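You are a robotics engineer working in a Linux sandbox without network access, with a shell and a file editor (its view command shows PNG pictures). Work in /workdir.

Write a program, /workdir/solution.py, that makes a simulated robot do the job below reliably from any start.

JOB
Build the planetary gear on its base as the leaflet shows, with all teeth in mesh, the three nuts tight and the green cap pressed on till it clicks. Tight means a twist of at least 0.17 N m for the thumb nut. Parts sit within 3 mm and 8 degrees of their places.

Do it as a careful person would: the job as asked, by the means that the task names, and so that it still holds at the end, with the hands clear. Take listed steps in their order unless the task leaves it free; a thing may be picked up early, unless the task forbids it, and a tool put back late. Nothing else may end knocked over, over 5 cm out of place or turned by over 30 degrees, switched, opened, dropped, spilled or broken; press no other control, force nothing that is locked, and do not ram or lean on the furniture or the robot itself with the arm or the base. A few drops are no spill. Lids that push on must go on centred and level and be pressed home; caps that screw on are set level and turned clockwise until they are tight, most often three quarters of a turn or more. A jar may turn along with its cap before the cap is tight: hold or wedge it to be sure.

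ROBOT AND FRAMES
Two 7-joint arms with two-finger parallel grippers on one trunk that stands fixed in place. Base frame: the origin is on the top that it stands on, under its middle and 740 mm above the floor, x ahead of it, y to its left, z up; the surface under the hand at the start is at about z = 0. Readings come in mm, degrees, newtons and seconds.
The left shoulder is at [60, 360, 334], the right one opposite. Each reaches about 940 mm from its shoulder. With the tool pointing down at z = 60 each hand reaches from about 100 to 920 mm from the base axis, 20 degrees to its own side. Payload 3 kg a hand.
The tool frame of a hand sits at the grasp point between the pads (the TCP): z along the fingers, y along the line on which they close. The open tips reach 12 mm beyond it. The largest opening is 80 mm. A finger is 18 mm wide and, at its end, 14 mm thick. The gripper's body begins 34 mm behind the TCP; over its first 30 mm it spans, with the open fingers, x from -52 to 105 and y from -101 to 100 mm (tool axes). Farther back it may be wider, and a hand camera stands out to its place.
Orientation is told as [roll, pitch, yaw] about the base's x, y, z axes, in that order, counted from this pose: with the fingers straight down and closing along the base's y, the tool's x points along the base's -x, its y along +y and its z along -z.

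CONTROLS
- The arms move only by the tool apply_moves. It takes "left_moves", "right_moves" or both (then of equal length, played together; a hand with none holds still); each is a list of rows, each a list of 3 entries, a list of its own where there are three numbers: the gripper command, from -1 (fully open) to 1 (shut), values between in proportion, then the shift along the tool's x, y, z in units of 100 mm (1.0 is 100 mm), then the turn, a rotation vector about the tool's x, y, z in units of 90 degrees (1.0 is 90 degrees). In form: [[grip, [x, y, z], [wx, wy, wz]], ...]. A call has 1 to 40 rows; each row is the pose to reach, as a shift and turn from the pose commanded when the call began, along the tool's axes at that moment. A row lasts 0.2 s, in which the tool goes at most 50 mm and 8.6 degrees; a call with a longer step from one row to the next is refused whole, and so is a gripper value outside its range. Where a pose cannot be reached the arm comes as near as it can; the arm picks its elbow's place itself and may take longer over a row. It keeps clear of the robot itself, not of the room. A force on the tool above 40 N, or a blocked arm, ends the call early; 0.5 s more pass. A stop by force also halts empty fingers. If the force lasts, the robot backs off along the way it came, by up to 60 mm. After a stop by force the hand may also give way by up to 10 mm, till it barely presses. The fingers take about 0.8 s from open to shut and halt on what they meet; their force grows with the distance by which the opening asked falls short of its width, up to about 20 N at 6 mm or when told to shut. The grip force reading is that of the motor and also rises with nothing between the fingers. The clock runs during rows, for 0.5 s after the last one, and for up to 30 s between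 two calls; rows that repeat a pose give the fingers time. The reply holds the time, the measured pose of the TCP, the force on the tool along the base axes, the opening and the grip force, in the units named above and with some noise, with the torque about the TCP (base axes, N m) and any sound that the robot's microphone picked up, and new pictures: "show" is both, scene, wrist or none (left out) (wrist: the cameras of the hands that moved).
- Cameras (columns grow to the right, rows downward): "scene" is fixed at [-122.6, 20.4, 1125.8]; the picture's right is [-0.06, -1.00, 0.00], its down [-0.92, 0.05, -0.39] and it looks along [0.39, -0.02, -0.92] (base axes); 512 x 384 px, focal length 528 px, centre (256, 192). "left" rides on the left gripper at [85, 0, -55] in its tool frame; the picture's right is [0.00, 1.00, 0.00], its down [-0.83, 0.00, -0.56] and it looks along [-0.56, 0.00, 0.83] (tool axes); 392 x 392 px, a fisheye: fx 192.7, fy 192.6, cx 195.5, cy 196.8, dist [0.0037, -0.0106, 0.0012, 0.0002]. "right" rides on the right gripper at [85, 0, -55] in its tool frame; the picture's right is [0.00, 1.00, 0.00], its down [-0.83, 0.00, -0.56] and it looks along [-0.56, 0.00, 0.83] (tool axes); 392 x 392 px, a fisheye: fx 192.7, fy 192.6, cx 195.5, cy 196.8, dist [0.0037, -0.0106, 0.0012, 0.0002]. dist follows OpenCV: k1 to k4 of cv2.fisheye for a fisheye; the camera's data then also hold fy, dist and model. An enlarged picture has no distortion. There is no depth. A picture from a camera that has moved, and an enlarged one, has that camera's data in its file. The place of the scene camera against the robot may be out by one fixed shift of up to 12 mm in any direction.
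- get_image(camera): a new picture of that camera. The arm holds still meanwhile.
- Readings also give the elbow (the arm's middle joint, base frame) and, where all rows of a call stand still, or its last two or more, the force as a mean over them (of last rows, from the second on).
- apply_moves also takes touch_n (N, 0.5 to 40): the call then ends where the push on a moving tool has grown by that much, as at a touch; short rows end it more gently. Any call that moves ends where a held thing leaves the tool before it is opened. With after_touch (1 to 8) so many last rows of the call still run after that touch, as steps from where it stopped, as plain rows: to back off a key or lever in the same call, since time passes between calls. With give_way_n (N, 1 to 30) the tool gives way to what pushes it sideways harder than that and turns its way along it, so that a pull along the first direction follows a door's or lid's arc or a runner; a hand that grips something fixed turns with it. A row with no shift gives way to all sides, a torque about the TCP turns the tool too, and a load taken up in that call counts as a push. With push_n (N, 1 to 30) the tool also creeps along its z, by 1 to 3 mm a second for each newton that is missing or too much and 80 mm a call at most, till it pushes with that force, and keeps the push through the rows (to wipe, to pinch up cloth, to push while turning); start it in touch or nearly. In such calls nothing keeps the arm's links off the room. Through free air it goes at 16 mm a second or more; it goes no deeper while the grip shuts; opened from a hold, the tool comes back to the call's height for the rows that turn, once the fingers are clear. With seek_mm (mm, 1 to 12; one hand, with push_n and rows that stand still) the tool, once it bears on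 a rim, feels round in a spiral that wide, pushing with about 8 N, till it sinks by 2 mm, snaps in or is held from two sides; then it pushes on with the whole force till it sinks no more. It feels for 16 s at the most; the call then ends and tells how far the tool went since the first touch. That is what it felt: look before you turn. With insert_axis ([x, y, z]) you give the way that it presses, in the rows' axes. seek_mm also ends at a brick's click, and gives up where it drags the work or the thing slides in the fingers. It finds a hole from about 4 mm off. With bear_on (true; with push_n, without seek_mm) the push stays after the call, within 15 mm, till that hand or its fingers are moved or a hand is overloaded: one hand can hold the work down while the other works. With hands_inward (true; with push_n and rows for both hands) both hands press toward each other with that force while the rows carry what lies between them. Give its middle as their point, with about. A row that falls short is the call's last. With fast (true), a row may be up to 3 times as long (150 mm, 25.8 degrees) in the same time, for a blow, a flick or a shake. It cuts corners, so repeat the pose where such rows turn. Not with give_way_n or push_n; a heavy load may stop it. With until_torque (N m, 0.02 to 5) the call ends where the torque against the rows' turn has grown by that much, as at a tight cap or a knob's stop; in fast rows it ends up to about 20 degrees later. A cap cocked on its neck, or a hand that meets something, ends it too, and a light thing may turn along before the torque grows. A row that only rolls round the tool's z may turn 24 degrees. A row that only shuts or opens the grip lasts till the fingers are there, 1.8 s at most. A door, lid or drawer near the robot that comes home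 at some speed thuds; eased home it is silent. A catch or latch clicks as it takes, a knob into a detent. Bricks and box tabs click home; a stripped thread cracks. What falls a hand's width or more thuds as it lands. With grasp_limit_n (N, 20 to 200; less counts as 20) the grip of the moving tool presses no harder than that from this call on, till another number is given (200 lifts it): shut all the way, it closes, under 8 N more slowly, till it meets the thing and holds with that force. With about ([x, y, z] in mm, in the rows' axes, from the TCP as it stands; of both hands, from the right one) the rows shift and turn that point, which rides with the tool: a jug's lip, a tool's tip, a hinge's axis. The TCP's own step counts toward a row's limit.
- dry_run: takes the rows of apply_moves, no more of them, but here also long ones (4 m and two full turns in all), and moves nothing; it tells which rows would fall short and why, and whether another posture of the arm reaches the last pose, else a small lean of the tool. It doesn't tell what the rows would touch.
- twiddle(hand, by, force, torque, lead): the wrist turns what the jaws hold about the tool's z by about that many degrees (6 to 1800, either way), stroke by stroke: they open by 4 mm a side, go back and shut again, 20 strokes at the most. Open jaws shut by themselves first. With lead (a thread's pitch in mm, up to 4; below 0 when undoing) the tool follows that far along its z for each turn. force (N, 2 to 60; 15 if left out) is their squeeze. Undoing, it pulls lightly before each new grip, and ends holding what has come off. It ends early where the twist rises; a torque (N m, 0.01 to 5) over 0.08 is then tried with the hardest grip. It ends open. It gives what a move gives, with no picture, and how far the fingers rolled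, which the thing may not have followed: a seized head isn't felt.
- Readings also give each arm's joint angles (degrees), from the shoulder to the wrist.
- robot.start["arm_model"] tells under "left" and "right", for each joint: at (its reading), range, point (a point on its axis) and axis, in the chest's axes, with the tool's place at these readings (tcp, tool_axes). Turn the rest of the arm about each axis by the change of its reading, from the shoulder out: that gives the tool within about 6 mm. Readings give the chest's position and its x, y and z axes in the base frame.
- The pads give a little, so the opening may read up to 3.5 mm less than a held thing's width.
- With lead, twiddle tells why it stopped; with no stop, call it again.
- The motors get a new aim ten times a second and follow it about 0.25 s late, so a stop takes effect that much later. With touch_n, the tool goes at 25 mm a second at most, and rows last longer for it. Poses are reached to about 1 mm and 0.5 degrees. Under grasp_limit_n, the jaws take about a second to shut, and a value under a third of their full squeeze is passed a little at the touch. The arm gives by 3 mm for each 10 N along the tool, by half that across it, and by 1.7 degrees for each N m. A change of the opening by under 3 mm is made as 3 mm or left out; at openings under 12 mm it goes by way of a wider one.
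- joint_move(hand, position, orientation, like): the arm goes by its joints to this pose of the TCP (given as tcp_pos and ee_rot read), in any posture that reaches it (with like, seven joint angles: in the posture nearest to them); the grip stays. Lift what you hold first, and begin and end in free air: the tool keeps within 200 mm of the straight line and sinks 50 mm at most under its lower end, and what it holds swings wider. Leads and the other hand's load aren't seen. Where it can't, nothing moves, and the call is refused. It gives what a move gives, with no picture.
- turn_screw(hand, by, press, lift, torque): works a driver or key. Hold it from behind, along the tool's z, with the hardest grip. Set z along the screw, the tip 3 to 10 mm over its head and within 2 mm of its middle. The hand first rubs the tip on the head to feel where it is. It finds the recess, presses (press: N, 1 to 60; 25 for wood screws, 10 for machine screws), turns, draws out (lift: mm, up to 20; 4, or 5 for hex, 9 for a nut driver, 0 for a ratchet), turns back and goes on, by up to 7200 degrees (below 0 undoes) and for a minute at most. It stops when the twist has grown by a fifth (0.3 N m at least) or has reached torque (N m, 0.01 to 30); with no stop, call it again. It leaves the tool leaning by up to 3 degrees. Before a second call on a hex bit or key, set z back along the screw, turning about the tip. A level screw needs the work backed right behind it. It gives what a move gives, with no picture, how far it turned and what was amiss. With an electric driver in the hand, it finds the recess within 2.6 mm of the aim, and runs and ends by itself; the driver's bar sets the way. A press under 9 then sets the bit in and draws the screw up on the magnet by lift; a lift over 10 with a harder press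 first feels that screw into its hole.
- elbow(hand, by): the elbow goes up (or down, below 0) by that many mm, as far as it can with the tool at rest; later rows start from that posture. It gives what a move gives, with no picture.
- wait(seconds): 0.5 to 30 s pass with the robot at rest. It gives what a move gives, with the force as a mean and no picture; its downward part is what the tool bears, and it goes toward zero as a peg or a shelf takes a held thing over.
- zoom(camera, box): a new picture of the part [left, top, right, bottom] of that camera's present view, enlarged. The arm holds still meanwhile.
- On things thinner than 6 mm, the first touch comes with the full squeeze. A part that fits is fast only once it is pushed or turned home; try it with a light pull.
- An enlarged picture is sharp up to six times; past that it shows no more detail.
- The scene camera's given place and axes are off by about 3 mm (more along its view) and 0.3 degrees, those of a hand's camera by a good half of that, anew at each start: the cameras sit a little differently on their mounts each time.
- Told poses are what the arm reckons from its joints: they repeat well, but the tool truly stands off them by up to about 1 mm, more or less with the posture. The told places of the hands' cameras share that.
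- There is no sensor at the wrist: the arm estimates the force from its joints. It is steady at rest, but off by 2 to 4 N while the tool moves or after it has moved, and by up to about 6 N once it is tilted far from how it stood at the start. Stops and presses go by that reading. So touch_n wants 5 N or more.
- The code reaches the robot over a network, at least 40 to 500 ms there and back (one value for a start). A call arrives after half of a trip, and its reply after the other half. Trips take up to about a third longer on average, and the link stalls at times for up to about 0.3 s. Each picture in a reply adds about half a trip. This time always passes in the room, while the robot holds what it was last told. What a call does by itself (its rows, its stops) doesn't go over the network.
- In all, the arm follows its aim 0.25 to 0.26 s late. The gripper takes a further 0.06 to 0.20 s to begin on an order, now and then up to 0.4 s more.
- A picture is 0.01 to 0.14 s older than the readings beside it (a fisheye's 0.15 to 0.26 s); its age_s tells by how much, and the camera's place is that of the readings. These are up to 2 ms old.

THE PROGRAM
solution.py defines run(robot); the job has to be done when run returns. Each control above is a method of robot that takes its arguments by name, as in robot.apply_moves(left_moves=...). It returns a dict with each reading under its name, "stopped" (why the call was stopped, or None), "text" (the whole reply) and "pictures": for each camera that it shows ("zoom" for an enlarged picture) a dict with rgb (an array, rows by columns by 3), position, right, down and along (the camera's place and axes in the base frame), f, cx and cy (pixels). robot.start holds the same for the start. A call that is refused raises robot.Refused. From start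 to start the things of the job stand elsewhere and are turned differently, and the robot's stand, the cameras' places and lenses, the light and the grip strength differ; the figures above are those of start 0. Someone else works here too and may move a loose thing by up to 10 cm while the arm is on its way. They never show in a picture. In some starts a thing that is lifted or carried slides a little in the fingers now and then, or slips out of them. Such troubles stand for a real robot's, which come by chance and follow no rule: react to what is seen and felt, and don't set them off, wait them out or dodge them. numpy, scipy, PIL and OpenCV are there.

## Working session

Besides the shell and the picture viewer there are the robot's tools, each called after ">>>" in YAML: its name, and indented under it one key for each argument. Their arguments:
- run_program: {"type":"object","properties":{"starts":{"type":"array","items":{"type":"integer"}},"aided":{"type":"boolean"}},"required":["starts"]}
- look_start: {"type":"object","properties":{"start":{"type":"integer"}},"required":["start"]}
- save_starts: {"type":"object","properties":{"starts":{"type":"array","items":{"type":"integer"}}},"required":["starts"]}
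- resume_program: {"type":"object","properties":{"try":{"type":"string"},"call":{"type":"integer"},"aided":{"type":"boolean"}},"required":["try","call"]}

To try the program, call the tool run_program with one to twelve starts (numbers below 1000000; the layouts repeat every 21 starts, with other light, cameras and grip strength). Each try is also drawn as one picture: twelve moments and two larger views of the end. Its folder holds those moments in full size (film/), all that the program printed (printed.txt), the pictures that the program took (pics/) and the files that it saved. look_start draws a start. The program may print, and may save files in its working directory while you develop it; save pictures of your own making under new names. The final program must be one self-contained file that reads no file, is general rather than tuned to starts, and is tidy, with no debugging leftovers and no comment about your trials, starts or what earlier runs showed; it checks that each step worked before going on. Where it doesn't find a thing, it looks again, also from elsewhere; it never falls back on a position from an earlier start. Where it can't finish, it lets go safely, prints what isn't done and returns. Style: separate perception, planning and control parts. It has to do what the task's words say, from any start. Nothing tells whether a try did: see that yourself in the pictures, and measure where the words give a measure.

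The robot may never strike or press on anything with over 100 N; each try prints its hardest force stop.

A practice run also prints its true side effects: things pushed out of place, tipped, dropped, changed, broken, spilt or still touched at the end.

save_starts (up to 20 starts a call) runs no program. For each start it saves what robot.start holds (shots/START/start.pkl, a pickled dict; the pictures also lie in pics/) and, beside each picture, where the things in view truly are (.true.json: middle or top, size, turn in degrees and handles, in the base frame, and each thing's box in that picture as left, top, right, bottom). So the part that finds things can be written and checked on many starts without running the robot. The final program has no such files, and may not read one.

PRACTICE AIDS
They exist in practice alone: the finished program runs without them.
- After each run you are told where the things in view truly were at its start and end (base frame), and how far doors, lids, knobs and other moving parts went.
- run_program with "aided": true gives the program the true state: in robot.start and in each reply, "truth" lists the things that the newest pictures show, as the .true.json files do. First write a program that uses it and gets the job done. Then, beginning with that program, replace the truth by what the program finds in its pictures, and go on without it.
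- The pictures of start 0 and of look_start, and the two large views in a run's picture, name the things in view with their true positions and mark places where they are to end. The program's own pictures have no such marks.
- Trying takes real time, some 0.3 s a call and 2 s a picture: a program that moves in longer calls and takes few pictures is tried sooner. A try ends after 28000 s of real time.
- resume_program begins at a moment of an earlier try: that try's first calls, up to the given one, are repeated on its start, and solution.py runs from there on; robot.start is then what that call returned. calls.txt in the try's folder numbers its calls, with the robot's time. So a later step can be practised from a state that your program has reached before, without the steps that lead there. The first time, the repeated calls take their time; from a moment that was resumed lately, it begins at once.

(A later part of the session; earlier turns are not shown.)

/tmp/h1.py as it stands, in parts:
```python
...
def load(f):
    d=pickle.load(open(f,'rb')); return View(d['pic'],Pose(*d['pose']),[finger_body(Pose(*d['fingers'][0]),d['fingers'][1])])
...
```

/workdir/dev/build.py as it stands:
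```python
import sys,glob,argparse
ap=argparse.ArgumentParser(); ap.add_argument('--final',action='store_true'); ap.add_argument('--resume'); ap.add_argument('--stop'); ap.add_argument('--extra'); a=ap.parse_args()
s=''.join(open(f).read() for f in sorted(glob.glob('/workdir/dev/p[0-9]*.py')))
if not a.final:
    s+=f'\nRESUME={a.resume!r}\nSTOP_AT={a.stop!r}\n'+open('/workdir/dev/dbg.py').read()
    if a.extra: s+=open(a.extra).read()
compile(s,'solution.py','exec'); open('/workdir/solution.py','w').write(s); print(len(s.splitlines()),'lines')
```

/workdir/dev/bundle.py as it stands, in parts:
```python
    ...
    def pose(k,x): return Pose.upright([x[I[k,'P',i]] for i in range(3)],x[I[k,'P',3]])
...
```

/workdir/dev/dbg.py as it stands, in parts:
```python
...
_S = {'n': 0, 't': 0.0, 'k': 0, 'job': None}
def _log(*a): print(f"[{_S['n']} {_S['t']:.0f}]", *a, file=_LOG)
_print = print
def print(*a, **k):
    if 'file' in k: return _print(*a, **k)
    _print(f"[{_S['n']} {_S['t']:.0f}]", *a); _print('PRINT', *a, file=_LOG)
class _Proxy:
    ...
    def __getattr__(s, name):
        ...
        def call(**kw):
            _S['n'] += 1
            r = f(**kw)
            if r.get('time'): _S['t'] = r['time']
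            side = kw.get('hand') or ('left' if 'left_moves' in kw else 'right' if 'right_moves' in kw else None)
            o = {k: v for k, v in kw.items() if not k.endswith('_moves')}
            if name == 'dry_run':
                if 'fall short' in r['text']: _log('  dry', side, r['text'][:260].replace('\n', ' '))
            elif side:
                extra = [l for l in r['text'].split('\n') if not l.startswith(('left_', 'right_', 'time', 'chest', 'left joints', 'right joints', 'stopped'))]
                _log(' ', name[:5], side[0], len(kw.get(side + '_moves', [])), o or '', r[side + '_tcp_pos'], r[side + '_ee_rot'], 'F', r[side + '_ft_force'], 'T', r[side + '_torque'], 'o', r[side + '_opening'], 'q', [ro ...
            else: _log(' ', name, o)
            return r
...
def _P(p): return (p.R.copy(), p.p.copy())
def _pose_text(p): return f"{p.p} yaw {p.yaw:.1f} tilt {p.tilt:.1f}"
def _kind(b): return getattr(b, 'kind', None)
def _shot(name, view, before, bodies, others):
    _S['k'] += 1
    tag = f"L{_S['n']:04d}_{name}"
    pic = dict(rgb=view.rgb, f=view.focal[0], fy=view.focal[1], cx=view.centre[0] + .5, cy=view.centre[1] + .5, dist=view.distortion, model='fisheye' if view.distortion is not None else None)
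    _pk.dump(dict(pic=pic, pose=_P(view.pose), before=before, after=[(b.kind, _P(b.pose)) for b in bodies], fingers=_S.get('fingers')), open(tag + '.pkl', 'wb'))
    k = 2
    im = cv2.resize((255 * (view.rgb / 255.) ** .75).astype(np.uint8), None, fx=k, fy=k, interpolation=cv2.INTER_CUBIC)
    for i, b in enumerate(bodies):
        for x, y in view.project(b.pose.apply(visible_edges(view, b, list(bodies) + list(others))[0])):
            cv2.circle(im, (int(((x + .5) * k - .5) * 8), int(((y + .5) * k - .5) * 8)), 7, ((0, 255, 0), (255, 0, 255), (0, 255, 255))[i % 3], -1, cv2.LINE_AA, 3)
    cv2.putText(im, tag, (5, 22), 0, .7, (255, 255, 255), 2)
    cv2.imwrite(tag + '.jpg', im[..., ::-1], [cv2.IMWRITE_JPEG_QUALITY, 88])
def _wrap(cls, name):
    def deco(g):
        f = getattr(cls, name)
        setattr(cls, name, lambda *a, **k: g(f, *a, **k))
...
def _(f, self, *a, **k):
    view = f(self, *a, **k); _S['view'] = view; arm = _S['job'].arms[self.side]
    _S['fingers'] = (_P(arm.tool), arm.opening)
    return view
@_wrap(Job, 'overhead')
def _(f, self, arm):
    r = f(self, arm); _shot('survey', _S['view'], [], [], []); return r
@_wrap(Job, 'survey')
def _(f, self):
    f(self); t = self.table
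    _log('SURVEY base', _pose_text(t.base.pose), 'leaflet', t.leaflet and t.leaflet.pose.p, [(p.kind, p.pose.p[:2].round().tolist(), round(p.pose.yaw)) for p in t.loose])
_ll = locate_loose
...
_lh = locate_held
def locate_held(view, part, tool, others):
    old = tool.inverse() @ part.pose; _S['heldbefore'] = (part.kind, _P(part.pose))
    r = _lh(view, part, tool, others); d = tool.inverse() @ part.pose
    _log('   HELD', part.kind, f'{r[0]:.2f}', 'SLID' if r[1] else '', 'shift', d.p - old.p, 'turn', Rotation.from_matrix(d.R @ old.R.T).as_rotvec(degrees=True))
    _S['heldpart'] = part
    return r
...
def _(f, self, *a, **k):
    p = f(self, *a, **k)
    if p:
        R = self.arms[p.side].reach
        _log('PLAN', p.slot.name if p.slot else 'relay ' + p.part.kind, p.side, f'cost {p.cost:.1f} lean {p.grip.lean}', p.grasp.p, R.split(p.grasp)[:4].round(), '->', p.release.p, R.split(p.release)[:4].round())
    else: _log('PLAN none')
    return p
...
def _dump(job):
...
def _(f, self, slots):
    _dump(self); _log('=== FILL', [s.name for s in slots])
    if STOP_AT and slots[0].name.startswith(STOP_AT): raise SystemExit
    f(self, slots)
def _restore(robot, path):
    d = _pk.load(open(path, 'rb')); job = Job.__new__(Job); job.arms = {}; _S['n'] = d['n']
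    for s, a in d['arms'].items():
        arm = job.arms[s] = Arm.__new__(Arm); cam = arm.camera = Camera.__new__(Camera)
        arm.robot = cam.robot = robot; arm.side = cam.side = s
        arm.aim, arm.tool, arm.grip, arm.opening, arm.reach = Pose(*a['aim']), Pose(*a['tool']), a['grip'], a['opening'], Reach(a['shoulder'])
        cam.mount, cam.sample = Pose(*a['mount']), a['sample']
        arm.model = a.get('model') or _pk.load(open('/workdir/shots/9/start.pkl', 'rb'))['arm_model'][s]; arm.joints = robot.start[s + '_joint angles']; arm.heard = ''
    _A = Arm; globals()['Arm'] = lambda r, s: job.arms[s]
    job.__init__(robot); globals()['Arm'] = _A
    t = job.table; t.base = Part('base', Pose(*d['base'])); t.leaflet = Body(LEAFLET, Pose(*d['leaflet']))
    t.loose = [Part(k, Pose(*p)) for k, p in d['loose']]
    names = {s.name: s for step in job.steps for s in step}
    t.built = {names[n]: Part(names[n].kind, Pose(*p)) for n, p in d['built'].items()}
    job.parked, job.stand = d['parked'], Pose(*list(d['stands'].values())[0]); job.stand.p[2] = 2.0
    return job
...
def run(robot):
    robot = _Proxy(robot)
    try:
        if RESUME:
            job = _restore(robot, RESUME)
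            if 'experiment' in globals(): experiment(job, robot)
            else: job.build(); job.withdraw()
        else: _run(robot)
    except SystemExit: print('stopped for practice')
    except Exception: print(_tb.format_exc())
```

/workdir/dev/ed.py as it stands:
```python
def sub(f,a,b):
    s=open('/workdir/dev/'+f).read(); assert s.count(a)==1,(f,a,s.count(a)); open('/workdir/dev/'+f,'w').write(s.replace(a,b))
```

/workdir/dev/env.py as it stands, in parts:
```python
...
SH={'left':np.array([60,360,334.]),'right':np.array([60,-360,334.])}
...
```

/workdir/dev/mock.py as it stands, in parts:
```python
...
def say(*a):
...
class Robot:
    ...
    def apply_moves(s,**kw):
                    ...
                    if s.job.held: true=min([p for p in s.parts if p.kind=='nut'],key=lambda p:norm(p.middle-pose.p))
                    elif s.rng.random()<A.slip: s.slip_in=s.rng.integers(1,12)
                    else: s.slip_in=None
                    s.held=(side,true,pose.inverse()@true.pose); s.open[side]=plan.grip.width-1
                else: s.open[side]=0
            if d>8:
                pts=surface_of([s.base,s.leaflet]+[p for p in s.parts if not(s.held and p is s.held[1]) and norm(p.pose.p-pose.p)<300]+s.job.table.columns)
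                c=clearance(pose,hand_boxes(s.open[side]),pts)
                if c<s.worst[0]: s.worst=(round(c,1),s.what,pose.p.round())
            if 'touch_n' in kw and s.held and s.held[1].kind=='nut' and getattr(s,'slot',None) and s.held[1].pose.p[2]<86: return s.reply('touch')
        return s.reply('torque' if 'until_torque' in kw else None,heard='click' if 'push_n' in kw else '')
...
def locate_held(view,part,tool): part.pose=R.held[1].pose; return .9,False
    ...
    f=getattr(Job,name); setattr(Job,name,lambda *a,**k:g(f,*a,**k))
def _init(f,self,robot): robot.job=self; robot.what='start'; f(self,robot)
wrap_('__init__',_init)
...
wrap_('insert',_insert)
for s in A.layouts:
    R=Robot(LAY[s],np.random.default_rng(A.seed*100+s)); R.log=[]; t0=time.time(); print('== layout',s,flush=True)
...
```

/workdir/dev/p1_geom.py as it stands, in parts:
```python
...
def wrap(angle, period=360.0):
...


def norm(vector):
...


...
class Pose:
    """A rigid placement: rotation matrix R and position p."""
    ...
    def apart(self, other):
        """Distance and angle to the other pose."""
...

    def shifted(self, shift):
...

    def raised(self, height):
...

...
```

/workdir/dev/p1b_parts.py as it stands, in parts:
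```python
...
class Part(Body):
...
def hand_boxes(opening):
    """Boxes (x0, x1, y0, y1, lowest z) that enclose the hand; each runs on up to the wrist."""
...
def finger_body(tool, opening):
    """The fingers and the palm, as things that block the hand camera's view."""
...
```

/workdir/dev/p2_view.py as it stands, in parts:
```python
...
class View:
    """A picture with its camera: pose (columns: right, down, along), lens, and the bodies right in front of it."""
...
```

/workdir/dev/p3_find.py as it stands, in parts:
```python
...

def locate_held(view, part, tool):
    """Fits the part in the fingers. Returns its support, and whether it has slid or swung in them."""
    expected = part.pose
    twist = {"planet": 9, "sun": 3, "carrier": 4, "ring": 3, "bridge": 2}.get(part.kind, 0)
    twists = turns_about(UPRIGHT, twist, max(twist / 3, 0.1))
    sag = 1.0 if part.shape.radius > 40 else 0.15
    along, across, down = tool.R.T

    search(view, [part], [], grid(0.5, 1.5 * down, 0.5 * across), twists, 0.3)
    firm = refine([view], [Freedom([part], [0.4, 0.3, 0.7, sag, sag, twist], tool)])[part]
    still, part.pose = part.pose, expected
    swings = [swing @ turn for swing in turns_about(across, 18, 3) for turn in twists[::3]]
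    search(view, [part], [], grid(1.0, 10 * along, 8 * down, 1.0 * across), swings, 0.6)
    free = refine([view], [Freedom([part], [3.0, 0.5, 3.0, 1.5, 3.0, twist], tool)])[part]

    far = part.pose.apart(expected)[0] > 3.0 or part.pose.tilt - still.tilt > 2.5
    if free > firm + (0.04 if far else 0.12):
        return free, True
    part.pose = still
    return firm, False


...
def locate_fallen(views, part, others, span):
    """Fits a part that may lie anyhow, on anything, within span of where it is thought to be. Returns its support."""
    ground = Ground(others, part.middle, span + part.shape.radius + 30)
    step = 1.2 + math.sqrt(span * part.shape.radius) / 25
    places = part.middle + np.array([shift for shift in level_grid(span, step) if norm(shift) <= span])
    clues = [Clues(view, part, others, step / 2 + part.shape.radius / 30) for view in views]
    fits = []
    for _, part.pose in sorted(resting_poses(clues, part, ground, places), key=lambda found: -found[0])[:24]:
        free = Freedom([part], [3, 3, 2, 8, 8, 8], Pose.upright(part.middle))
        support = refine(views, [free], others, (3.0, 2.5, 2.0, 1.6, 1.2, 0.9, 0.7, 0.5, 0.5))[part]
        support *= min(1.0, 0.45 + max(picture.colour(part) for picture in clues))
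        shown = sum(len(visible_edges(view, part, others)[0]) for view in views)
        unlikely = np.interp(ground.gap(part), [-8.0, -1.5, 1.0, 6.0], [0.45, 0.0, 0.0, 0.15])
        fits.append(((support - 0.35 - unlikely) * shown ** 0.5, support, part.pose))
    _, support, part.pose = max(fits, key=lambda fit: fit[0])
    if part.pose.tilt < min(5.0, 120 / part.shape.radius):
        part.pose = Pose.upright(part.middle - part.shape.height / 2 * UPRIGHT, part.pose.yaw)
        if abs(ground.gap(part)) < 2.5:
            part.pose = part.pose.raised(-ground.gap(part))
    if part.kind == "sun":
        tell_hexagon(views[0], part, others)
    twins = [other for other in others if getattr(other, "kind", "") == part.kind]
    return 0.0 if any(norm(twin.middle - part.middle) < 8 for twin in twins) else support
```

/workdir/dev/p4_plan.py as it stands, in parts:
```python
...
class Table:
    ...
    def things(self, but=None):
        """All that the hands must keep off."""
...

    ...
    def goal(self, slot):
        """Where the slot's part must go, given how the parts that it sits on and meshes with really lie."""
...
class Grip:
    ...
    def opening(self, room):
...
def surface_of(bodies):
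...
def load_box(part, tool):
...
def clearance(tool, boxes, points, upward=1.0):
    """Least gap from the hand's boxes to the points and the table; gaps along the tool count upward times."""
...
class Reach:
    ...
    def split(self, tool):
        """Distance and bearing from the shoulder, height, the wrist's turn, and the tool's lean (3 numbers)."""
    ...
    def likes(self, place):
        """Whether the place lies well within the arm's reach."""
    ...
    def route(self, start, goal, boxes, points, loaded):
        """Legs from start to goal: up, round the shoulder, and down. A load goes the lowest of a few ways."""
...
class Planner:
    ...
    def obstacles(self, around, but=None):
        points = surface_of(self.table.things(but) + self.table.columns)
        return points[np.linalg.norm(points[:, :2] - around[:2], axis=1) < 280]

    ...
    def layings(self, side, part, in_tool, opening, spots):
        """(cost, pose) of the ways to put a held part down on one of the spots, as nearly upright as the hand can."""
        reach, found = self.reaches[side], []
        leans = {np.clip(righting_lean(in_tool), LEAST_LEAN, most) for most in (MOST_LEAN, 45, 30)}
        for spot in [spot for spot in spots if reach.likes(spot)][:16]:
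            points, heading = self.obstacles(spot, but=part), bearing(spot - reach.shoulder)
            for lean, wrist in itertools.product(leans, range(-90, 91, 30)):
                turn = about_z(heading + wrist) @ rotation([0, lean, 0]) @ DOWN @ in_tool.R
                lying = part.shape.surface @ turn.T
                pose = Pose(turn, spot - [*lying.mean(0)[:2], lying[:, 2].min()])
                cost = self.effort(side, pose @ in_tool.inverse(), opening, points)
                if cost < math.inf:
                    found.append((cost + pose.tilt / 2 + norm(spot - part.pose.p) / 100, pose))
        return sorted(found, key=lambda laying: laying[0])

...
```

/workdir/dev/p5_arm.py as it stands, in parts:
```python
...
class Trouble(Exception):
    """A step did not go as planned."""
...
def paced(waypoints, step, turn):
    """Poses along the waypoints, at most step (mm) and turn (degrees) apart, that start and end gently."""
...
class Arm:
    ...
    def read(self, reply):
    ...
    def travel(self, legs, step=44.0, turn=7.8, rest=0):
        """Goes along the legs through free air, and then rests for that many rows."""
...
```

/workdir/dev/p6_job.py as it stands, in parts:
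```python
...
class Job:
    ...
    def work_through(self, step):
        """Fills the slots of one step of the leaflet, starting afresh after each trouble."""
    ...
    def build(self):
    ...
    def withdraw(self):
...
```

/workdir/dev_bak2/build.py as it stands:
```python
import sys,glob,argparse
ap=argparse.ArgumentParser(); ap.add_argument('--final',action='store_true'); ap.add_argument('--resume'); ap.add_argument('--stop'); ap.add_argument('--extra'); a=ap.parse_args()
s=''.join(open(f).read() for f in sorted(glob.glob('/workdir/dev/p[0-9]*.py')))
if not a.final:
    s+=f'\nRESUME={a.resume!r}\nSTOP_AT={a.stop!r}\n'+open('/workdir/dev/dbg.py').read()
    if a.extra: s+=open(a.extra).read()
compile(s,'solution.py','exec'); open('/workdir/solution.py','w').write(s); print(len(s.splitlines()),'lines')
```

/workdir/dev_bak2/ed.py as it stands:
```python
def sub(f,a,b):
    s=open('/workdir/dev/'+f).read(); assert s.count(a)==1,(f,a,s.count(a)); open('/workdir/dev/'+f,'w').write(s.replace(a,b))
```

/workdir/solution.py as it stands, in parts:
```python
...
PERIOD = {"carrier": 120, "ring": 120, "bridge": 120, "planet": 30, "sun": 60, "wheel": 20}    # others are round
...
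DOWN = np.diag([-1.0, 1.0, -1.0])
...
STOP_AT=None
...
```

```bash
cd /workdir/dev; cat > /tmp/e3.py <<'EOF'
from ed import sub
sub('p4_plan.py','''        for spot in [spot for spot in spots if reach.likes(spot)][:16]:
''','''        for spot in [spot for spot in spots if reach.likes(spot)][:100:5]:
''')
sub('mock.py','''                if c<s.worst[0]:''','''                if c<1: say('CLOSE',round(c,1),s.what,side,pose.p.round(),'tilt',round(Pose(pose.R@DOWN,pose.p).tilt),'row',n,len(rows),'from',start.p.round(),[f.name for f in traceback.extract_stack()[-9:-2]],min([(clearance(pose,hand_boxes(s.open[side]),b.surface),getattr(b,'kind','?'),b.pose.p.round().tolist()) for b in [s.base,s.leaflet]+s.parts if not(s.held and b is s.held[1])]))
                if c<s.worst[0]:''')
EOF
PYTHONPATH=. python3 /tmp/e3.py; (timeout 560 python3 mock.py 0 4 --slip 0.25 --tumble 0.5 -v > /tmp/m1.txt 2>&1 &) ; timeout 560 python3 mock.py 14 --slip 0.25 --tumble 0.5 -v > /tmp/m2.txt 2>&1; sleep 15; cat /tmp/m1.txt /tmp/m2.txt | grep -B2 "CLOSE\|sim\|tilt 180 ->" | cut -c1-290
```

```text
    relay planet left cost 11.1 lean 51 part tilt 0 -> 0 [202. 261.  27.] [343. 191.  27.]
    landed planet [340. 193.   9.] tilt 0
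    CLOSE -18.9 relay planet left [354. 186.  35.] tilt 51 row 1 5 from [343. 191.  26.] ['run', 'build', 'work_through', 'fill', 'set_down', 'let_go', 'travel'] (-18.929507238970004, '?', [524.0, -5.0, 4.0])
    CLOSE -18.9 relay planet left [364. 181.  45.] tilt 51 row 2 5 from [343. 191.  26.] ['run', 'build', 'work_through', 'fill', 'set_down', 'let_go', 'travel'] (-18.92950723896996, '?', [524.0, -5.0, 4.0])
    CLOSE -18.9 relay planet left [371. 178.  51.] tilt 51 row 3 5 from [343. 191.  26.] ['run', 'build', 'work_through', 'fill', 'set_down', 'let_go', 'travel'] (-18.929507238970004, '?', [524.0, -5.0, 4.0])
    CLOSE -12.5 relay planet left [375. 176.  63.] tilt 51 row 0 15 from [375. 176.  54.] ['build', 'work_through', 'fill', 'fetch', 'sight', 'go', 'travel'] (-12.465938054546037, '?', [524.0, -5.0, 4.0])
    CLOSE -1.9 relay planet left [375. 176.  82.] tilt 51 row 1 15 from [375. 176.  54.] ['build', 'work_through', 'fill', 'fetch', 'sight', 'go', 'travel'] (-1.9249273302754233, '?', [524.0, -5.0, 4.0])
--
    relay planet right cost 11.1 lean 51 part tilt 0 -> 0 [ 210. -275.   27.] [ 343. -186.   27.]
    landed planet [ 340. -187.    9.] tilt 0
    CLOSE -17.1 relay planet right [ 354. -180.   35.] tilt 51 row 1 5 from [ 343. -186.   26.] ['run', 'build', 'work_through', 'fill', 'set_down', 'let_go', 'travel'] (-17.14385988337267, '?', [524.0, -5.0, 4.0])
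    CLOSE -17.1 relay planet right [ 364. -175.   45.] tilt 51 row 2 5 from [ 343. -186.   26.] ['run', 'build', 'work_through', 'fill', 'set_down', 'let_go', 'travel'] (-17.143859883372684, '?', [524.0, -5.0, 4.0])
    CLOSE -17.1 relay planet right [ 371. -171.   51.] tilt 51 row 3 5 from [ 343. -186.   26.] ['run', 'build', 'work_through', 'fill', 'set_down', 'let_go', 'travel'] (-17.14385988337265, '?', [524.0, -5.0, 4.0])
    CLOSE -11.9 relay planet right [ 374. -170.   63.] tilt 51 row 0 15 from [ 374. -170.   54.] ['build', 'work_through', 'fill', 'fetch', 'sight', 'go', 'travel'] (-11.909750139707931, '?', [524.0, -5.0, 4.0])
    CLOSE -1.9 relay planet right [ 374. -170.   80.] tilt 51 row 1 15 from [ 374. -170.   54.] ['build', 'work_through', 'fill', 'fetch', 'sight', 'go', 'travel'] (-1.8961001998385854, '?', [524.0, -5.0, 4.0])
--
    relay planet left cost 12.0 lean 44 part tilt 0 -> 0 [223. 379.  27.] [382. 312.  27.]
    landed planet [380. 313.   9.] tilt 0
    CLOSE -0.2 relay planet left [392. 311.  37.] tilt 44 row 1 5 from [382. 312.  26.] ['run', 'build', 'work_through', 'fill', 'set_down', 'let_go', 'travel'] (-0.22309457378982955, '?', [524.0, -5.0, 4.0])
    CLOSE -0.2 relay planet left [402. 309.  48.] tilt 44 row 2 5 from [382. 312.  26.] ['run', 'build', 'work_through', 'fill', 'set_down', 'let_go', 'travel'] (-0.2230945737897656, '?', [524.0, -5.0, 4.0])
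    CLOSE -0.2 relay planet left [409. 308.  55.] tilt 44 row 3 5 from [382. 312.  26.] ['run', 'build', 'work_through', 'fill', 'set_down', 'let_go', 'travel'] (-0.22309457378982955, '?', [524.0, -5.0, 4.0])
--
    cap left cost 4.3 lean 0.0 part tilt 0 -> 0 [539. 452.  20.] [295.  -7. 115.]
The gear is built.
   sim 1343s calls 514 cpu 55 worst (-18.9, 'relay planet', array([371., 178.,  51.])) ['relay planet', 'relay planet', 'relay planet', 'relay planet', 'relay planet', 'relay planet', 'relay planet']
--
    relay ring left cost 12.9 lean 20 part tilt 0 -> 0 [ 168. -147.   23.] [416. 431.  23.]
    landed ring [460. 392.  12.] tilt 0
    CLOSE 1.0 relay ring left [419. 435.  36.] tilt 20 row 1 5 from [416. 431.  22.] ['run', 'build', 'work_through', 'fill', 'set_down', 'let_go', 'travel'] (0.9913797323430629, 'ring', [460.0, 392.0, 0.0])
--
    hunt nut 70.0 2 [array([366., 102., 215.]), array([483.,  74., 215.])]
    hunt nut 6.0 2 [array([368., 128., 215.]), array([347.,  11., 215.])]
    relay nut left cost 79.0 lean 30 part tilt 180 -> 126 [416.  59.  16.] [432. 129.  20.]
--
    hunt nut 25.0 2 [array([382., 190., 215.]), array([501., 188., 215.])]
    hunt nut 6.0 2 [array([382., 190., 215.]), array([379.,  71., 215.])]
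    relay nut left cost 73.4 lean -24 part tilt 180 -> 111 [440. 129.  16.] [348. 184.  17.]
    landed nut [340. 189.  12.] tilt 90
    CLOSE -4.2 relay nut left [357. 179.  27.] tilt 45 row 1 5 from [348. 184.  16.] ['run', 'build', 'work_through', 'fill', 'set_down', 'let_go', 'travel'] (-4.1691749703851855, '?', [496.0, 35.0, 4.0])
    CLOSE -4.2 relay nut left [366. 173.  37.] tilt 45 row 2 5 from [348. 184.  16.] ['run', 'build', 'work_through', 'fill', 'set_down', 'let_go', 'travel'] (-4.1691749703851855, '?', [496.0, 35.0, 4.0])
    CLOSE -4.2 relay nut left [372. 170.  44.] tilt 45 row 3 5 from [348. 184.  16.] ['run', 'build', 'work_through', 'fill', 'set_down', 'let_go', 'travel'] (-4.1691749703851855, '?', [496.0, 35.0, 4.0])
    CLOSE 0.4 relay nut left [375. 168.  56.] tilt 45 row 0 13 from [375. 168.  48.] ['work_through', 'fill', 'fetch', 'hunt', 'two_views', 'go', 'travel'] (0.37766794381133195, '?', [496.0, 35.0, 4.0])
--
    relay nut left cost 30.7 lean -12 part tilt 90 -> 33 [338. 190.  23.] [347. 185.  17.]
    landed nut [340. 189.   7.] tilt 0
    CLOSE -3.6 relay nut left [356. 180.  27.] tilt 45 row 1 5 from [347. 185.  16.] ['run', 'build', 'work_through', 'fill', 'set_down', 'let_go', 'travel'] (-3.5770837709022842, '?', [496.0, 35.0, 4.0])
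    CLOSE -3.6 relay nut left [365. 174.  37.] tilt 45 row 2 5 from [347. 185.  16.] ['run', 'build', 'work_through', 'fill', 'set_down', 'let_go', 'travel'] (-3.5770837709022274, '?', [496.0, 35.0, 4.0])
    CLOSE -3.6 relay nut left [371. 170.  44.] tilt 45 row 3 5 from [347. 185.  16.] ['run', 'build', 'work_through', 'fill', 'set_down', 'let_go', 'travel'] (-3.577083770902256, '?', [496.0, 35.0, 4.0])
    CLOSE 1.0 relay nut left [374. 168.  56.] tilt 45 row 0 13 from [374. 168.  48.] ['work_through', 'fill', 'fetch', 'hunt', 'two_views', 'go', 'travel'] (0.9697591432942332, '?', [496.0, 35.0, 4.0])
--
    cap left cost 4.8 lean 0.0 part tilt 0 -> 0 [374.  72.  34.] [295. -11. 115.]
The gear is built.
   sim 1430s calls 543 cpu 93 worst (-4.2, 'relay nut', array([357., 179.,  27.])) ['relay planet', 'relay planet', 'relay planet', 'relay planet', 'relay nut', 'relay nut', 'relay nut', 'relay nut', 'relay nut']
```

```bash
cd /workdir/dev; cat > /tmp/e4.py <<'EOF'
from ed import sub
sub('p4_plan.py','''around[:2], axis=1) < 280]''','''around[:2], axis=1) < 350]''')
EOF
PYTHONPATH=. python3 /tmp/e4.py; (timeout 560 python3 mock.py 0 1 4 8 10 -v > /tmp/m1.txt 2>&1 &) ; timeout 560 python3 mock.py 9 13 14 18 -v > /tmp/m2.txt 2>&1; sleep 45; cat /tmp/m1.txt /tmp/m2.txt | grep  "CLOSE\|sim\|relay\|==\|Troub\|Not" | cut -c1-250; python3 -c "
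import pickle,numpy as np
d=pickle.load(open('/workdir/shots/0/start.pkl','rb'));m=d['arm_model']['left']
for k,v in m.items(): print(k,v)"
```

```text
== layout 0
    relay planet right cost 6.8 lean 28 part tilt 0 -> 0 [ 294. -281.   27.] [ 360. -227.   27.]
    relay planet left cost 7.7 lean 28 part tilt 0 -> 0 [266. 254.  27.] [340. 193.  27.]
    relay planet left cost 11.3 lean 44 part tilt 0 -> 0 [200. 262.  27.] [342. 192.  27.]
    relay planet right cost 11.2 lean 44 part tilt 0 -> 0 [ 209. -276.   27.] [ 362. -186.   27.]
    relay planet left cost 11.4 lean 51 part tilt 0 -> 0 [225. 379.  27.] [363. 514.  27.]
    relay planet right cost 15.4 lean 57 part tilt 0 -> 0 [ 181. -376.   26.] [ 365. -489.   26.]
   sim 1110s calls 430 cpu 55 worst (3.5, 'carrier 1', array([286.,   8.,  60.])) ['relay planet', 'relay planet', 'relay planet', 'relay planet', 'relay planet', 'relay planet']
== layout 1
    relay planet left cost 6.2 lean 20 part tilt 0 -> 0 [318. 330.  27.] [380. 394.  27.]
    relay planet right cost 6.8 lean 28 part tilt 0 -> 0 [ 291. -442.   27.] [ 380. -446.   27.]
    relay planet right cost 13.1 lean 51 part tilt 0 -> 0 [ 207. -377.   27.] [ 384. -427.   27.]
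    relay planet left cost 15.1 lean 57 part tilt 0 -> 0 [174. 301.  26.] [405. 373.  26.]
   sim 1102s calls 420 cpu 39 worst (3.5, 'carrier 1', array([285.,   9.,  60.])) ['relay planet', 'relay planet', 'relay planet', 'relay planet']
== layout 4
    relay planet right cost 8.3 lean 36 part tilt 0 -> 0 [ 150. -557.   27.] [ 260. -629.   27.]
    relay ring left cost 12.9 lean 20 part tilt 0 -> 0 [ 168. -147.   23.] [416. 431.  23.]
    CLOSE 1.0 relay ring left [419. 435.  36.] tilt 20 row 1 5 from [416. 431.  22.] ['run', 'build', 'work_through', 'fill', 'set_down', 'let_go', 'travel'] (0.9913797323430629, 'ring', [460.0, 392.0, 0.0])
    relay planet left cost 8.5 lean 36 part tilt 0 -> 0 [273. 337.  27.] [401. 372.  27.]
    relay planet right cost 11.4 lean 51 part tilt 0 -> 0 [ 198. -452.   27.] [ 343. -530.   27.]
    relay planet left cost 12.4 lean 44 part tilt 0 -> 0 [157. 230.  27.] [261. 110.  27.]
   sim 1117s calls 424 cpu 36 worst (1.0, 'relay ring', array([419., 435.,  36.])) ['relay planet', 'relay ring', 'relay planet', 'relay planet', 'relay planet']
== layout 8
    relay ring right cost 8.8 lean 30 part tilt 0 -> 0 [ 278. -397.   20.] [ 292. -618.   20.]
    CLOSE 1.0 relay ring right [ 298. -623.   32.] tilt 30 row 1 5 from [ 292. -618.   19.] ['run', 'build', 'work_through', 'fill', 'set_down', 'let_go', 'travel'] (0.9913797323429421, 'ring', [320.0, -566.0, 0.0])
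    relay planet left cost 7.9 lean 28 part tilt 0 -> 0 [286. 312.  27.] [380. 394.  27.]
    relay planet right cost 15.3 lean 57 part tilt 0 -> 0 [ 139. -452.   26.] [ 283. -610.   26.]
   sim 1035s calls 398 cpu 27 worst (1.0, 'relay ring', array([ 298., -623.,   32.])) ['relay ring', 'relay planet', 'relay planet']
== layout 10
    relay planet right cost 6.4 lean 20 part tilt 0 -> 0 [ 314. -345.   27.] [ 380. -270.   27.]
    relay planet right cost 9.5 lean 36 part tilt 0 -> 0 [ 248. -301.   27.] [ 360. -229.   27.]
    relay planet left cost 9.8 lean 44 part tilt 0 -> 0 [253. 353.  27.] [382. 351.  27.]
    relay planet left cost 14.0 lean 51 part tilt 0 -> 0 [174. 431.  27.] [363. 512.  27.]
    relay nut left cost 10.8 lean 12 part tilt 0 -> 0 [409.  35.  19.] [440. 130.  19.]
   sim 1088s calls 421 cpu 52 worst (3.5, 'carrier 1', array([288.,   6.,  60.])) ['relay planet', 'relay planet', 'relay planet', 'relay planet', 'relay nut']
== layout 9
    relay planet right cost 7.6 lean 28 part tilt 0 -> 0 [ 292. -322.   27.] [ 380. -328.   27.]
    relay planet left cost 7.9 lean 28 part tilt 0 -> 0 [279. 429.  27.] [380. 452.  27.]
    relay planet right cost 9.6 lean 44 part tilt 0 -> 0 [ 229. -267.   27.] [ 321. -167.   27.]
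    relay planet right cost 14.2 lean 51 part tilt 0 -> 0 [ 160. -270.   27.] [ 303. -146.   27.]
    relay planet left cost 14.2 lean 51 part tilt 0 -> 0 [174. 422.  27.] [384. 432.  27.]
    relay sun right cost 8.1 lean 28 part tilt 0 -> 0 [ 285. -396.   27.] [ 380. -328.   27.]
    relay wheel left cost 6.1 lean 20 part tilt 0 -> 0 [322. 350.  32.] [380. 332.  32.]
   sim 1114s calls 436 cpu 42 worst (3.5, 'carrier 1', array([286., 107.,  60.])) ['relay planet', 'relay planet', 'relay planet', 'relay planet', 'relay planet', 'relay sun', 'relay wheel']
== layout 13
    relay planet left cost 6.8 lean 20 part tilt 0 -> 0 [308. 404.  27.] [380. 393.  27.]
    relay ring right cost 7.4 lean 0 part tilt 0 -> 0 [191. 162.  27.] [251. 163.  27.]
    relay planet right cost 8.4 lean 36 part tilt 0 -> 0 [ 266. -295.   27.] [ 380. -287.   27.]
    relay planet right cost 13.5 lean 51 part tilt 0 -> 0 [ 190. -289.   27.] [ 343. -529.   27.]
    relay planet left cost 14.4 lean 51 part tilt 0 -> 0 [190. 364.  27.] [384. 394.  27.]
   sim 1091s calls 422 cpu 50 worst (3.5, 'carrier 1', array([286., -22.,  60.])) ['relay planet', 'relay ring', 'relay planet', 'relay planet', 'relay planet']
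== layout 14
    relay planet right cost 6.9 lean 28 part tilt 0 -> 0 [ 307. -377.   27.] [ 360. -231.   27.]
    relay planet left cost 10.6 lean 44 part tilt 0 -> 0 [242. 345.  27.] [382. 349.  27.]
    relay planet right cost 11.5 lean 51 part tilt 0 -> 0 [ 212. -424.   27.] [ 343. -533.   27.]
    relay planet right cost 11.7 lean 51 part tilt 0 -> 0 [ 216. -314.   27.] [ 343. -533.   27.]
    relay nut left cost 11.0 lean 12 part tilt 0 -> 0 [407.  13.  19.] [420. 149.  19.]
   sim 1109s calls 424 cpu 65 worst (3.5, 'carrier 1', array([286., -26.,  60.])) ['relay planet', 'relay planet', 'relay planet', 'relay planet', 'relay nut']
== layout 18
    relay planet right cost 6.5 lean 20 part tilt 0 -> 0 [ 308. -309.   27.] [ 360. -207.   27.]
    relay planet left cost 8.5 lean 36 part tilt 0 -> 0 [254. 451.  27.] [360. 493.  27.]
    relay planet right cost 11.0 lean 51 part tilt 0 -> 0 [ 230. -346.   27.] [ 384. -468.   27.]
    relay planet right cost 12.8 lean 51 part tilt 0 -> 0 [ 181. -449.   27.] [ 343. -529.   27.]
    relay planet left cost 15.0 lean 57 part tilt 0 -> 0 [186. 341.  26.] [365. 495.  26.]
    relay nut left cost 6.4 lean -12 part tilt 0 -> 0 [313. 107.  19.] [340. 132.  19.]
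   sim 1105s calls 429 cpu 44 worst (3.5, 'carrier 1', array([283.,   8.,  60.])) ['relay planet', 'relay planet', 'relay planet', 'relay planet', 'relay planet', 'relay nut']
at [0.03, -12.42, 4.35, 135.56, 1.11, 56.8, 3.65]
range [[-164.0, 164.0], [-99.0, 99.0], [-164.0, 164.0], [6.0, 174.0], [-164.0, 164.0], [-33.0, 179.0], [-209.0, 119.0]]
point [[60.0, 360.0, 0.0], [60.0, 360.0, 0.0], [-8.0, 360.0, 308.6], [72.4, 353.7, 326.3], [438.1, 328.7, 185.3], [438.1, 328.7, 185.3], [526.0, 323.0, 78.3]]
axis [[0.0, 0.0, -1.0], [0.0006, 1.0, 0.0], [0.2151, -0.0001, -0.9766], [0.0746, 0.9971, 0.0163], [-0.8353, 0.0536, 0.5471], [0.064, 0.998, 0.0], [-0.0006, 0.0, 1.0]]
slides [False, False, False, False, False, False, False]
tcp [526.0, 323.0, -21.7]
tool_axes [[-1.0, 0.0004, -0.0006], [0.0004, 1.0, 0.0], [0.0006, 0.0, -1.0]]
```

```bash
cd /workdir/dev; cat > /tmp/e5.py <<'EOF'
from ed import sub
sub('dbg.py','''            if r.get('time'): _S['t'] = r['time']
''','''            if r.get('time'): _S['t'] = r['time']
            if r.get('truth'): _S['truth'] = r['truth']
''')
sub('dbg.py','''    _S['fingers'] = (_P(arm.tool), arm.opening)
    return view
@_wrap(Job, 'overhead')
def _(f, self, arm):
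    r = f(self, arm); _shot('survey', _S['view'], [], [], []); return r
''','''    view.fingers = (_P(arm.tool), arm.opening)
    return view
@_wrap(Overhead, '__init__')
def _(f, self, view, blockers):
    _shot('survey', view, [], [], []); f(self, view, blockers)
_NAMES = {'bush': 'bush', 'planet': 'planet gear', 'sun': 'sun', 'nut': 'nut', 'cap': 'cap', 'wheel': 'wheel', 'carrier': 'carrier', 'bridge': 'bridge', 'ring': 'ring'}
def _truth(kind, at, radius=130):
    t = _S.get('truth') or []
    t = t['things'] if isinstance(t, dict) else t
    return [(x['centre'], x['size'], x['yaw'], x['tilt']) for x in t if _NAMES[kind] in x['name'] and norm(np.array(x['centre'][:2]) - at[:2]) < radius]
_lf = locate_fallen
def locate_fallen(views, part, others, span):
    before = [(b.kind, _P(b.pose)) for b in [part] + [o for o in others if _kind(o)]]; old = part.middle; t0 = _time.process_time()
    r = _lf(views, part, others, span)
    _log('HUNT', part.kind, span, f'support {r:.2f} cpu {_time.process_time() - t0:.0f}', 'middle', part.middle, _pose_text(part.pose), 'moved', part.middle - old, 'TRUTH', _truth(part.kind, old))
    for i, view in enumerate(views): _shot(f'hunt{i}_{span:.0f}_{part.kind}', view, before, [part], others)
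    return r
_hn = height_of_nut
def height_of_nut(*a):
    r = _hn(*a); _log('NUT GAP', round(r, 2)); return r
''')
sub('dbg.py',"fingers=_S.get('fingers'))","fingers=view.fingers)")
sub('dbg.py','''def locate_held(view, part, tool, others):''','''def locate_held(view, part, tool):''')
sub('dbg.py','''_lh(view, part, tool, others)''','''_lh(view, part, tool)''')
sub('dbg.py',"""round(p.pose.yaw)) for p in t.loose])""","""round(p.pose.yaw)) for p in t.loose], 'doubtful', [p.kind for p in t.loose if p.doubtful], 'astray', [p.kind for p in t.loose if p.astray])""")
sub('dbg.py',"""f'cost {p.cost:.1f} lean {p.grip.lean}'""","""f'cost {p.cost:.1f} lean {p.grip.lean} tilt {p.part.pose.tilt:.0f}>{p.goal.tilt:.0f}'""")
sub('dbg.py',"""    _dump(self); _log('=== FILL', [s.name for s in slots])""","""    _dump(self); _log('=== FILL', [s.name for s in slots], 'WALL', round((_time.time() - _T0) / 60, 1), 'cpu', round(_time.process_time()))""")
sub('dbg.py',"""_print = print
""","""_print = print; _T0 = _time.time()
""")
sub('dbg.py',"""arm.heard = ''
""","""arm.heard = ''; arm.lately = arm.tool
""")
sub('dbg.py',"""            else: job.build(); job.withdraw()""","""            else:
                for step in job.steps:
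                    if any(slot not in job.table.built for slot in step): job.work_through(step)
                job.withdraw()""")
sub('dbg.py',"""            elif side:
""","""            elif side and side + '_tcp_pos' in r:
""")
EOF
PYTHONPATH=. python3 /tmp/e5.py
cat > x_drops.py <<'EOF'

# practice: lets parts fall on purpose, so that the recovery is exercised
_D = {}
@_wrap(Job, '__init__')
def _(f, self, robot):
    f(self, robot)
    seed = int(abs(robot.start['left_tcp_pos'][0] * 10 + robot.start['right_tcp_pos'][1] * 1000 + robot.start['pictures']['left']['position'][1] * 77))
    _D['rng'] = np.random.default_rng(seed); _D['rate'] = 0.0 if _D['rng'].random() < 0.25 else 0.22; _D['robot'] = robot
    _log('DROP RATE', _D['rate'])
@_wrap(Job, 'grasp')
def _(f, self, arm, plan):
    stray = plan.part.astray
    f(self, arm, plan)
    _D['drop'] = not stray and _D['rng'].random() < _D['rate'] * (1.6 if plan.part.kind in ('nut', 'cap', 'wheel', 'sun') else 0.7 if plan.part.kind == 'planet' else 1)
@_wrap(Job, 'go')
def _(f, self, arm, goal):
    if not (self.held and _D.pop('drop', False)): return f(self, arm, goal)
    _, part, grip, in_tool = self.held; part.pose = arm.aim @ in_tool; origin = part.pose.p
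    boxes = np.vstack([hand_boxes(arm.opening), load_box(part, arm.aim)])
    poses, start = [], arm.aim
    for leg in arm.reach.route(arm.aim, goal, boxes, surface_of(self.table.things(but=part)), True):
        poses += paced([start] + leg, 44.0, 7.8); start = leg[-1]
    k = int(_D['rng'].integers(2, max(3, len(poses) - 3))); poses = (poses + [start] * 3)[:min(k + 3, 40)]
    while arm.aim.apart(poses[-1])[1] > 160: poses = poses[:-1]
    k = min(k, len(poses) - 2)
    rows = arm.rows(poses)
    for row in rows[arm.side + '_moves'][k:]: row[0] = 1 - grip.opening(15) / 40
    arm.grip = 1 - grip.opening(15) / 40
    arm.read(_D['robot'].apply_moves(**rows)); arm.aim = arm.tool; self.parked.discard(arm.side)
    arm.travel([[arm.aim.raised(40)]]); arm.lately = poses[k]
    _log('DROP', part.kind, 'from', origin, 'released at', (poses[k] @ in_tool).p, 'speed', np.round((poses[k + 1].p - poses[k].p) * 5))
    raise Trouble('dropped for practice')
EOF
python3 build.py --extra x_drops.py && cat > /tmp/t_dbg.py <<'EOF'
# runs the debug build's wrappers against the mock robot
import re,os
src=open('/workdir/dev/mock.py').read()
head,tail=src.split('for s in A.layouts:')
os.makedirs('/tmp/mockrun',exist_ok=True); os.chdir('/tmp/mockrun')
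exec(head)
class Overhead:
    def __init__(s,v,b): pass
_r=Robot.reply
def reply(s,*a,**k):
    r=_r(s,*a,**k)
    for k in SH: r[k+'_ft_force']=r[k+'_torque']=[0,0,0]
    return r
Robot.reply=reply
RESUME=STOP_AT=None
exec(open('/workdir/dev/dbg.py').read()); exec(open('/workdir/dev/x_drops.py').read())
exec('for s in A.layouts:'+tail)
EOF
timeout 500 python3 /tmp/t_dbg.py 13; grep "DROP\|HUNT" /tmp/mockrun/log.txt | cut -c1-220 | head -20
```

```text
2233 lines
[0 0] == layout 13
[1 0] Traceback (most recent call last):
  File "<string>", line 160, in run
  File "/workdir/dev/p6_job.py", line 487, in run
    job.build()
    ~~~~~~~~~^^
  File "/workdir/dev/p6_job.py", line 472, in build
    self.survey()
    ~~~~~~~~~~~^^
  File "<string>", line 50, in <lambda>
  File "<string>", line 77, in _
  File "/workdir/dev/p6_job.py", line 90, in survey
    for pictures in self.overheads():
                    ~~~~~~~~~~~~~~^^
  File "/workdir/dev/p6_job.py", line 76, in overheads
    self.rise(arm, 200 if self.table.leaflet else 330)
    ~~~~~~~~~^^^^^^^^^^^^^^^^^^^^^^^^^^^^^^^^^^^^^^^^^
  File "/workdir/dev/p6_job.py", line 44, in rise
    self.go(arm, arm.aim.raised(height - arm.aim.p[2]))
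    ~~~~~~~^^^^^^^^^^^^^^^^^^^^^^^^^^^^^^^^^^^^^^^^^^^^
  File "<string>", line 50, in <lambda>
  File "<string>", line 17, in _
  File "/workdir/dev/p6_job.py", line 40, in go
    arm.travel(arm.reach.route(arm.aim, goal, boxes, surface_of(self.table.things(but=load)), bool(load)), rest=1)
    ~~~~~~~~~~^^^^^^^^^^^^^^^^^^^^^^^^^^^^^^^^^^^^^^^^^^^^^^^^^^^^^^^^^^^^^^^^^^^^^^^^^^^^^^^^^^^^^^^^^^^^^^^^^^^^
  File "/workdir/dev/p5_arm.py", line 128, in travel
    stopped = self.play(poses + [start] * rest)
  File "/workdir/dev/p5_arm.py", line 110, in play
    stopped = self.read(self.robot.apply_moves(**self.rows(poses[:count]), **options))
                        ~~~~~~~~~~~~~~~~~~~~~~^^^^^^^^^^^^^^^^^^^^^^^^^^^^^^^^^^^^^^^
  File "<string>", line 19, in call
  File "<string>", line 33, in apply_moves
AttributeError: 'NoneType' object has no attribute 'arms'

[1 0]    sim 2s calls 1 cpu 0 worst (99, '') []
[0 0] DROP RATE 0.0
```

```bash
cd /workdir/dev; cat > /tmp/h3.py <<'EOF'
exec(open('/workdir/dev/env.py').read())
# real close looks of upright parts, fed to locate_fallen (single view): does it keep them upright?
files=sorted(glob.glob('/workdir/runs/017_start39/L*sight*.pkl'))[int(sys.argv[1])::2]
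for f in files:
    d=pickle.load(open(f,'rb')); v=View(d['pic'],Pose(*d['pose']),[finger_body(Pose(*d['fingers'][0]),d['fingers'][1])])
    part=Part(d['after'][0][0],Pose(*d['after'][0][1])); true=part.pose; m=part.middle
    others=[Part(k,Pose(*p)) for k,p in d['before'][1:]]; others=[o for o in others if norm(o.pose.p-m)<170+o.shape.radius]
    part.pose=part.pose.shifted([5,-4,0]); t0=time.time(); s=locate_fallen([v],part,others,12.0)
    print(f[-24:],f'sup {s:.2f} err {norm(part.middle-m):.1f} tilt {part.pose.tilt:.0f} dyaw {wrap(part.pose.yaw-true.yaw,PERIOD.get(part.kind,1e-9)):.0f} {time.time()-t0:.0f}s',flush=True)
EOF
(python3 /tmp/h3.py 0 > /tmp/h3a.txt 2>&1 &); python3 /tmp/h3.py 1; sleep 10; cat /tmp/h3a.txt
```

```text
/L0038_sight_carrier.pkl sup 0.96 err 0.0 tilt 0 dyaw -0 4s
9/L0082_sight_planet.pkl sup 0.99 err 0.0 tilt 0 dyaw -0 2s
9/L0121_sight_planet.pkl sup 0.98 err 0.0 tilt 0 dyaw 0 2s
9/L0160_sight_planet.pkl sup 0.99 err 0.0 tilt 0 dyaw 0 2s
/L0208_sight_carrier.pkl sup 0.94 err 0.0 tilt 0 dyaw 0 4s
9/L0252_sight_planet.pkl sup 0.98 err 0.0 tilt 0 dyaw -0 2s
9/L0289_sight_planet.pkl sup 0.97 err 0.0 tilt 0 dyaw -0 2s
9/L0328_sight_planet.pkl sup 0.95 err 0.0 tilt 0 dyaw -0 2s
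rt39/L0366_sight_sun.pkl sup 0.86 err 0.1 tilt 0 dyaw 0 2s
rt39/L0407_sight_sun.pkl sup 0.83 err 0.1 tilt 0 dyaw -0 2s
rt39/L0458_sight_nut.pkl sup 0.95 err 0.0 tilt 0 dyaw -0 1s
rt39/L0541_sight_nut.pkl sup 1.00 err 0.1 tilt 0 dyaw -0 1s
39/L0597_sight_wheel.pkl sup 0.82 err 0.3 tilt 0 dyaw 8 1s
rt39/L0662_sight_cap.pkl sup 1.00 err 0.9 tilt 6 dyaw 0 1s
t39/L0015_sight_bush.pkl sup 0.88 err 0.2 tilt 0 dyaw 0 1s
t39/L0059_sight_ring.pkl sup 0.81 err 0.0 tilt 0 dyaw 0 5s
9/L0106_sight_planet.pkl sup 0.99 err 0.0 tilt 0 dyaw 0 2s
9/L0145_sight_planet.pkl sup 0.96 err 0.0 tilt 0 dyaw 0 2s
rt39/L0185_sight_sun.pkl sup 0.90 err 0.0 tilt 0 dyaw 0 2s
t39/L0230_sight_ring.pkl sup 0.80 err 0.0 tilt 0 dyaw 0 5s
9/L0267_sight_planet.pkl sup 1.00 err 0.0 tilt 0 dyaw 0 2s
9/L0304_sight_planet.pkl sup 0.99 err 0.0 tilt 0 dyaw -0 2s
9/L0343_sight_planet.pkl sup 0.99 err 0.0 tilt 0 dyaw 0 2s
rt39/L0389_sight_sun.pkl sup 0.88 err 0.0 tilt 0 dyaw 0 2s
9/L0433_sight_bridge.pkl sup 0.92 err 0.0 tilt 0 dyaw 0 4s
rt39/L0502_sight_nut.pkl sup 0.99 err 0.0 tilt 0 dyaw 0 1s
rt39/L0558_sight_nut.pkl sup 1.00 err 0.0 tilt 0 dyaw 0 1s
rt39/L0633_sight_cap.pkl sup 1.00 err 0.1 tilt 0 dyaw -0 1s
```

```bash
cd /workdir/dev; sed -i 's/def _init(f,self,robot): robot.job=self; robot.what=/def _init(f,self,robot): R.job=self; R.what=/' mock.py; sed -i 's/part.pose.tilt < min(5.0, 120/part.pose.tilt < min(8.0, 120/' p3_find.py; timeout 570 python3 /tmp/t_dbg.py 13 --slip 0.2; sed -i "s/^exec('for s/_w=Job.__init__\ndef _i(s,r): _w(s,r); _D['rate']=.22\nJob.__init__=_i\nexec('for s/" /tmp/t_dbg.py; grep "DROP\|HUNT" /tmp/mockrun/log.txt | cut -c1-220 | head -8
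```

```text
[0 0] == layout 13
[4 9] Traceback (most recent call last):
  File "<string>", line 160, in run
  File "/workdir/dev/p6_job.py", line 487, in run
    job.build()
    ~~~~~~~~~^^
  File "/workdir/dev/p6_job.py", line 472, in build
    self.survey()
    ~~~~~~~~~~~^^
  File "<string>", line 50, in <lambda>
  File "<string>", line 77, in _
  File "/workdir/dev/p6_job.py", line 90, in survey
    for pictures in self.overheads():
                    ~~~~~~~~~~~~~~^^
  File "/workdir/dev/p6_job.py", line 78, in overheads
    pictures += [Overhead(arm.look(), self.table.columns) for arm in self.arms.values()]
                          ~~~~~~~~^^
  File "/workdir/dev/p5_arm.py", line 177, in look
    return self.camera.look(self.tool, self.opening, points)
           ~~~~~~~~~~~~~~~~^^^^^^^^^^^^^^^^^^^^^^^^^^^^^^^^^
  File "<string>", line 50, in <lambda>
  File "<string>", line 54, in _
  File "<string>", line 76, in cam_look
TypeError: unsupported operand type(s) for +=: 'function' and 'float'

[4 9]    sim 9s calls 4 cpu 0 worst (99, '') []
[0 0] DROP RATE 0.0
```

```bash
cd /workdir/dev; timeout 570 python3 /tmp/t_dbg.py 18; grep "DROP\|HUNT" /tmp/mockrun/log.txt | cut -c1-220 | head -20
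```

```text
[0 0] == layout 18
[4 9] Traceback (most recent call last):
  File "<string>", line 160, in run
  File "/workdir/dev/p6_job.py", line 487, in run
    job.build()
    ~~~~~~~~~^^
  File "/workdir/dev/p6_job.py", line 472, in build
    self.survey()
    ~~~~~~~~~~~^^
  File "<string>", line 50, in <lambda>
  File "<string>", line 77, in _
  File "/workdir/dev/p6_job.py", line 90, in survey
    for pictures in self.overheads():
                    ~~~~~~~~~~~~~~^^
  File "/workdir/dev/p6_job.py", line 78, in overheads
    pictures += [Overhead(arm.look(), self.table.columns) for arm in self.arms.values()]
                          ~~~~~~~~^^
  File "/workdir/dev/p5_arm.py", line 177, in look
    return self.camera.look(self.tool, self.opening, points)
           ~~~~~~~~~~~~~~~~^^^^^^^^^^^^^^^^^^^^^^^^^^^^^^^^^
  File "<string>", line 50, in <lambda>
  File "<string>", line 54, in _
  File "<string>", line 76, in cam_look
TypeError: unsupported operand type(s) for +=: 'function' and 'float'

[4 9]    sim 9s calls 4 cpu 0 worst (99, '') []
[0 0] DROP RATE 0.0
```

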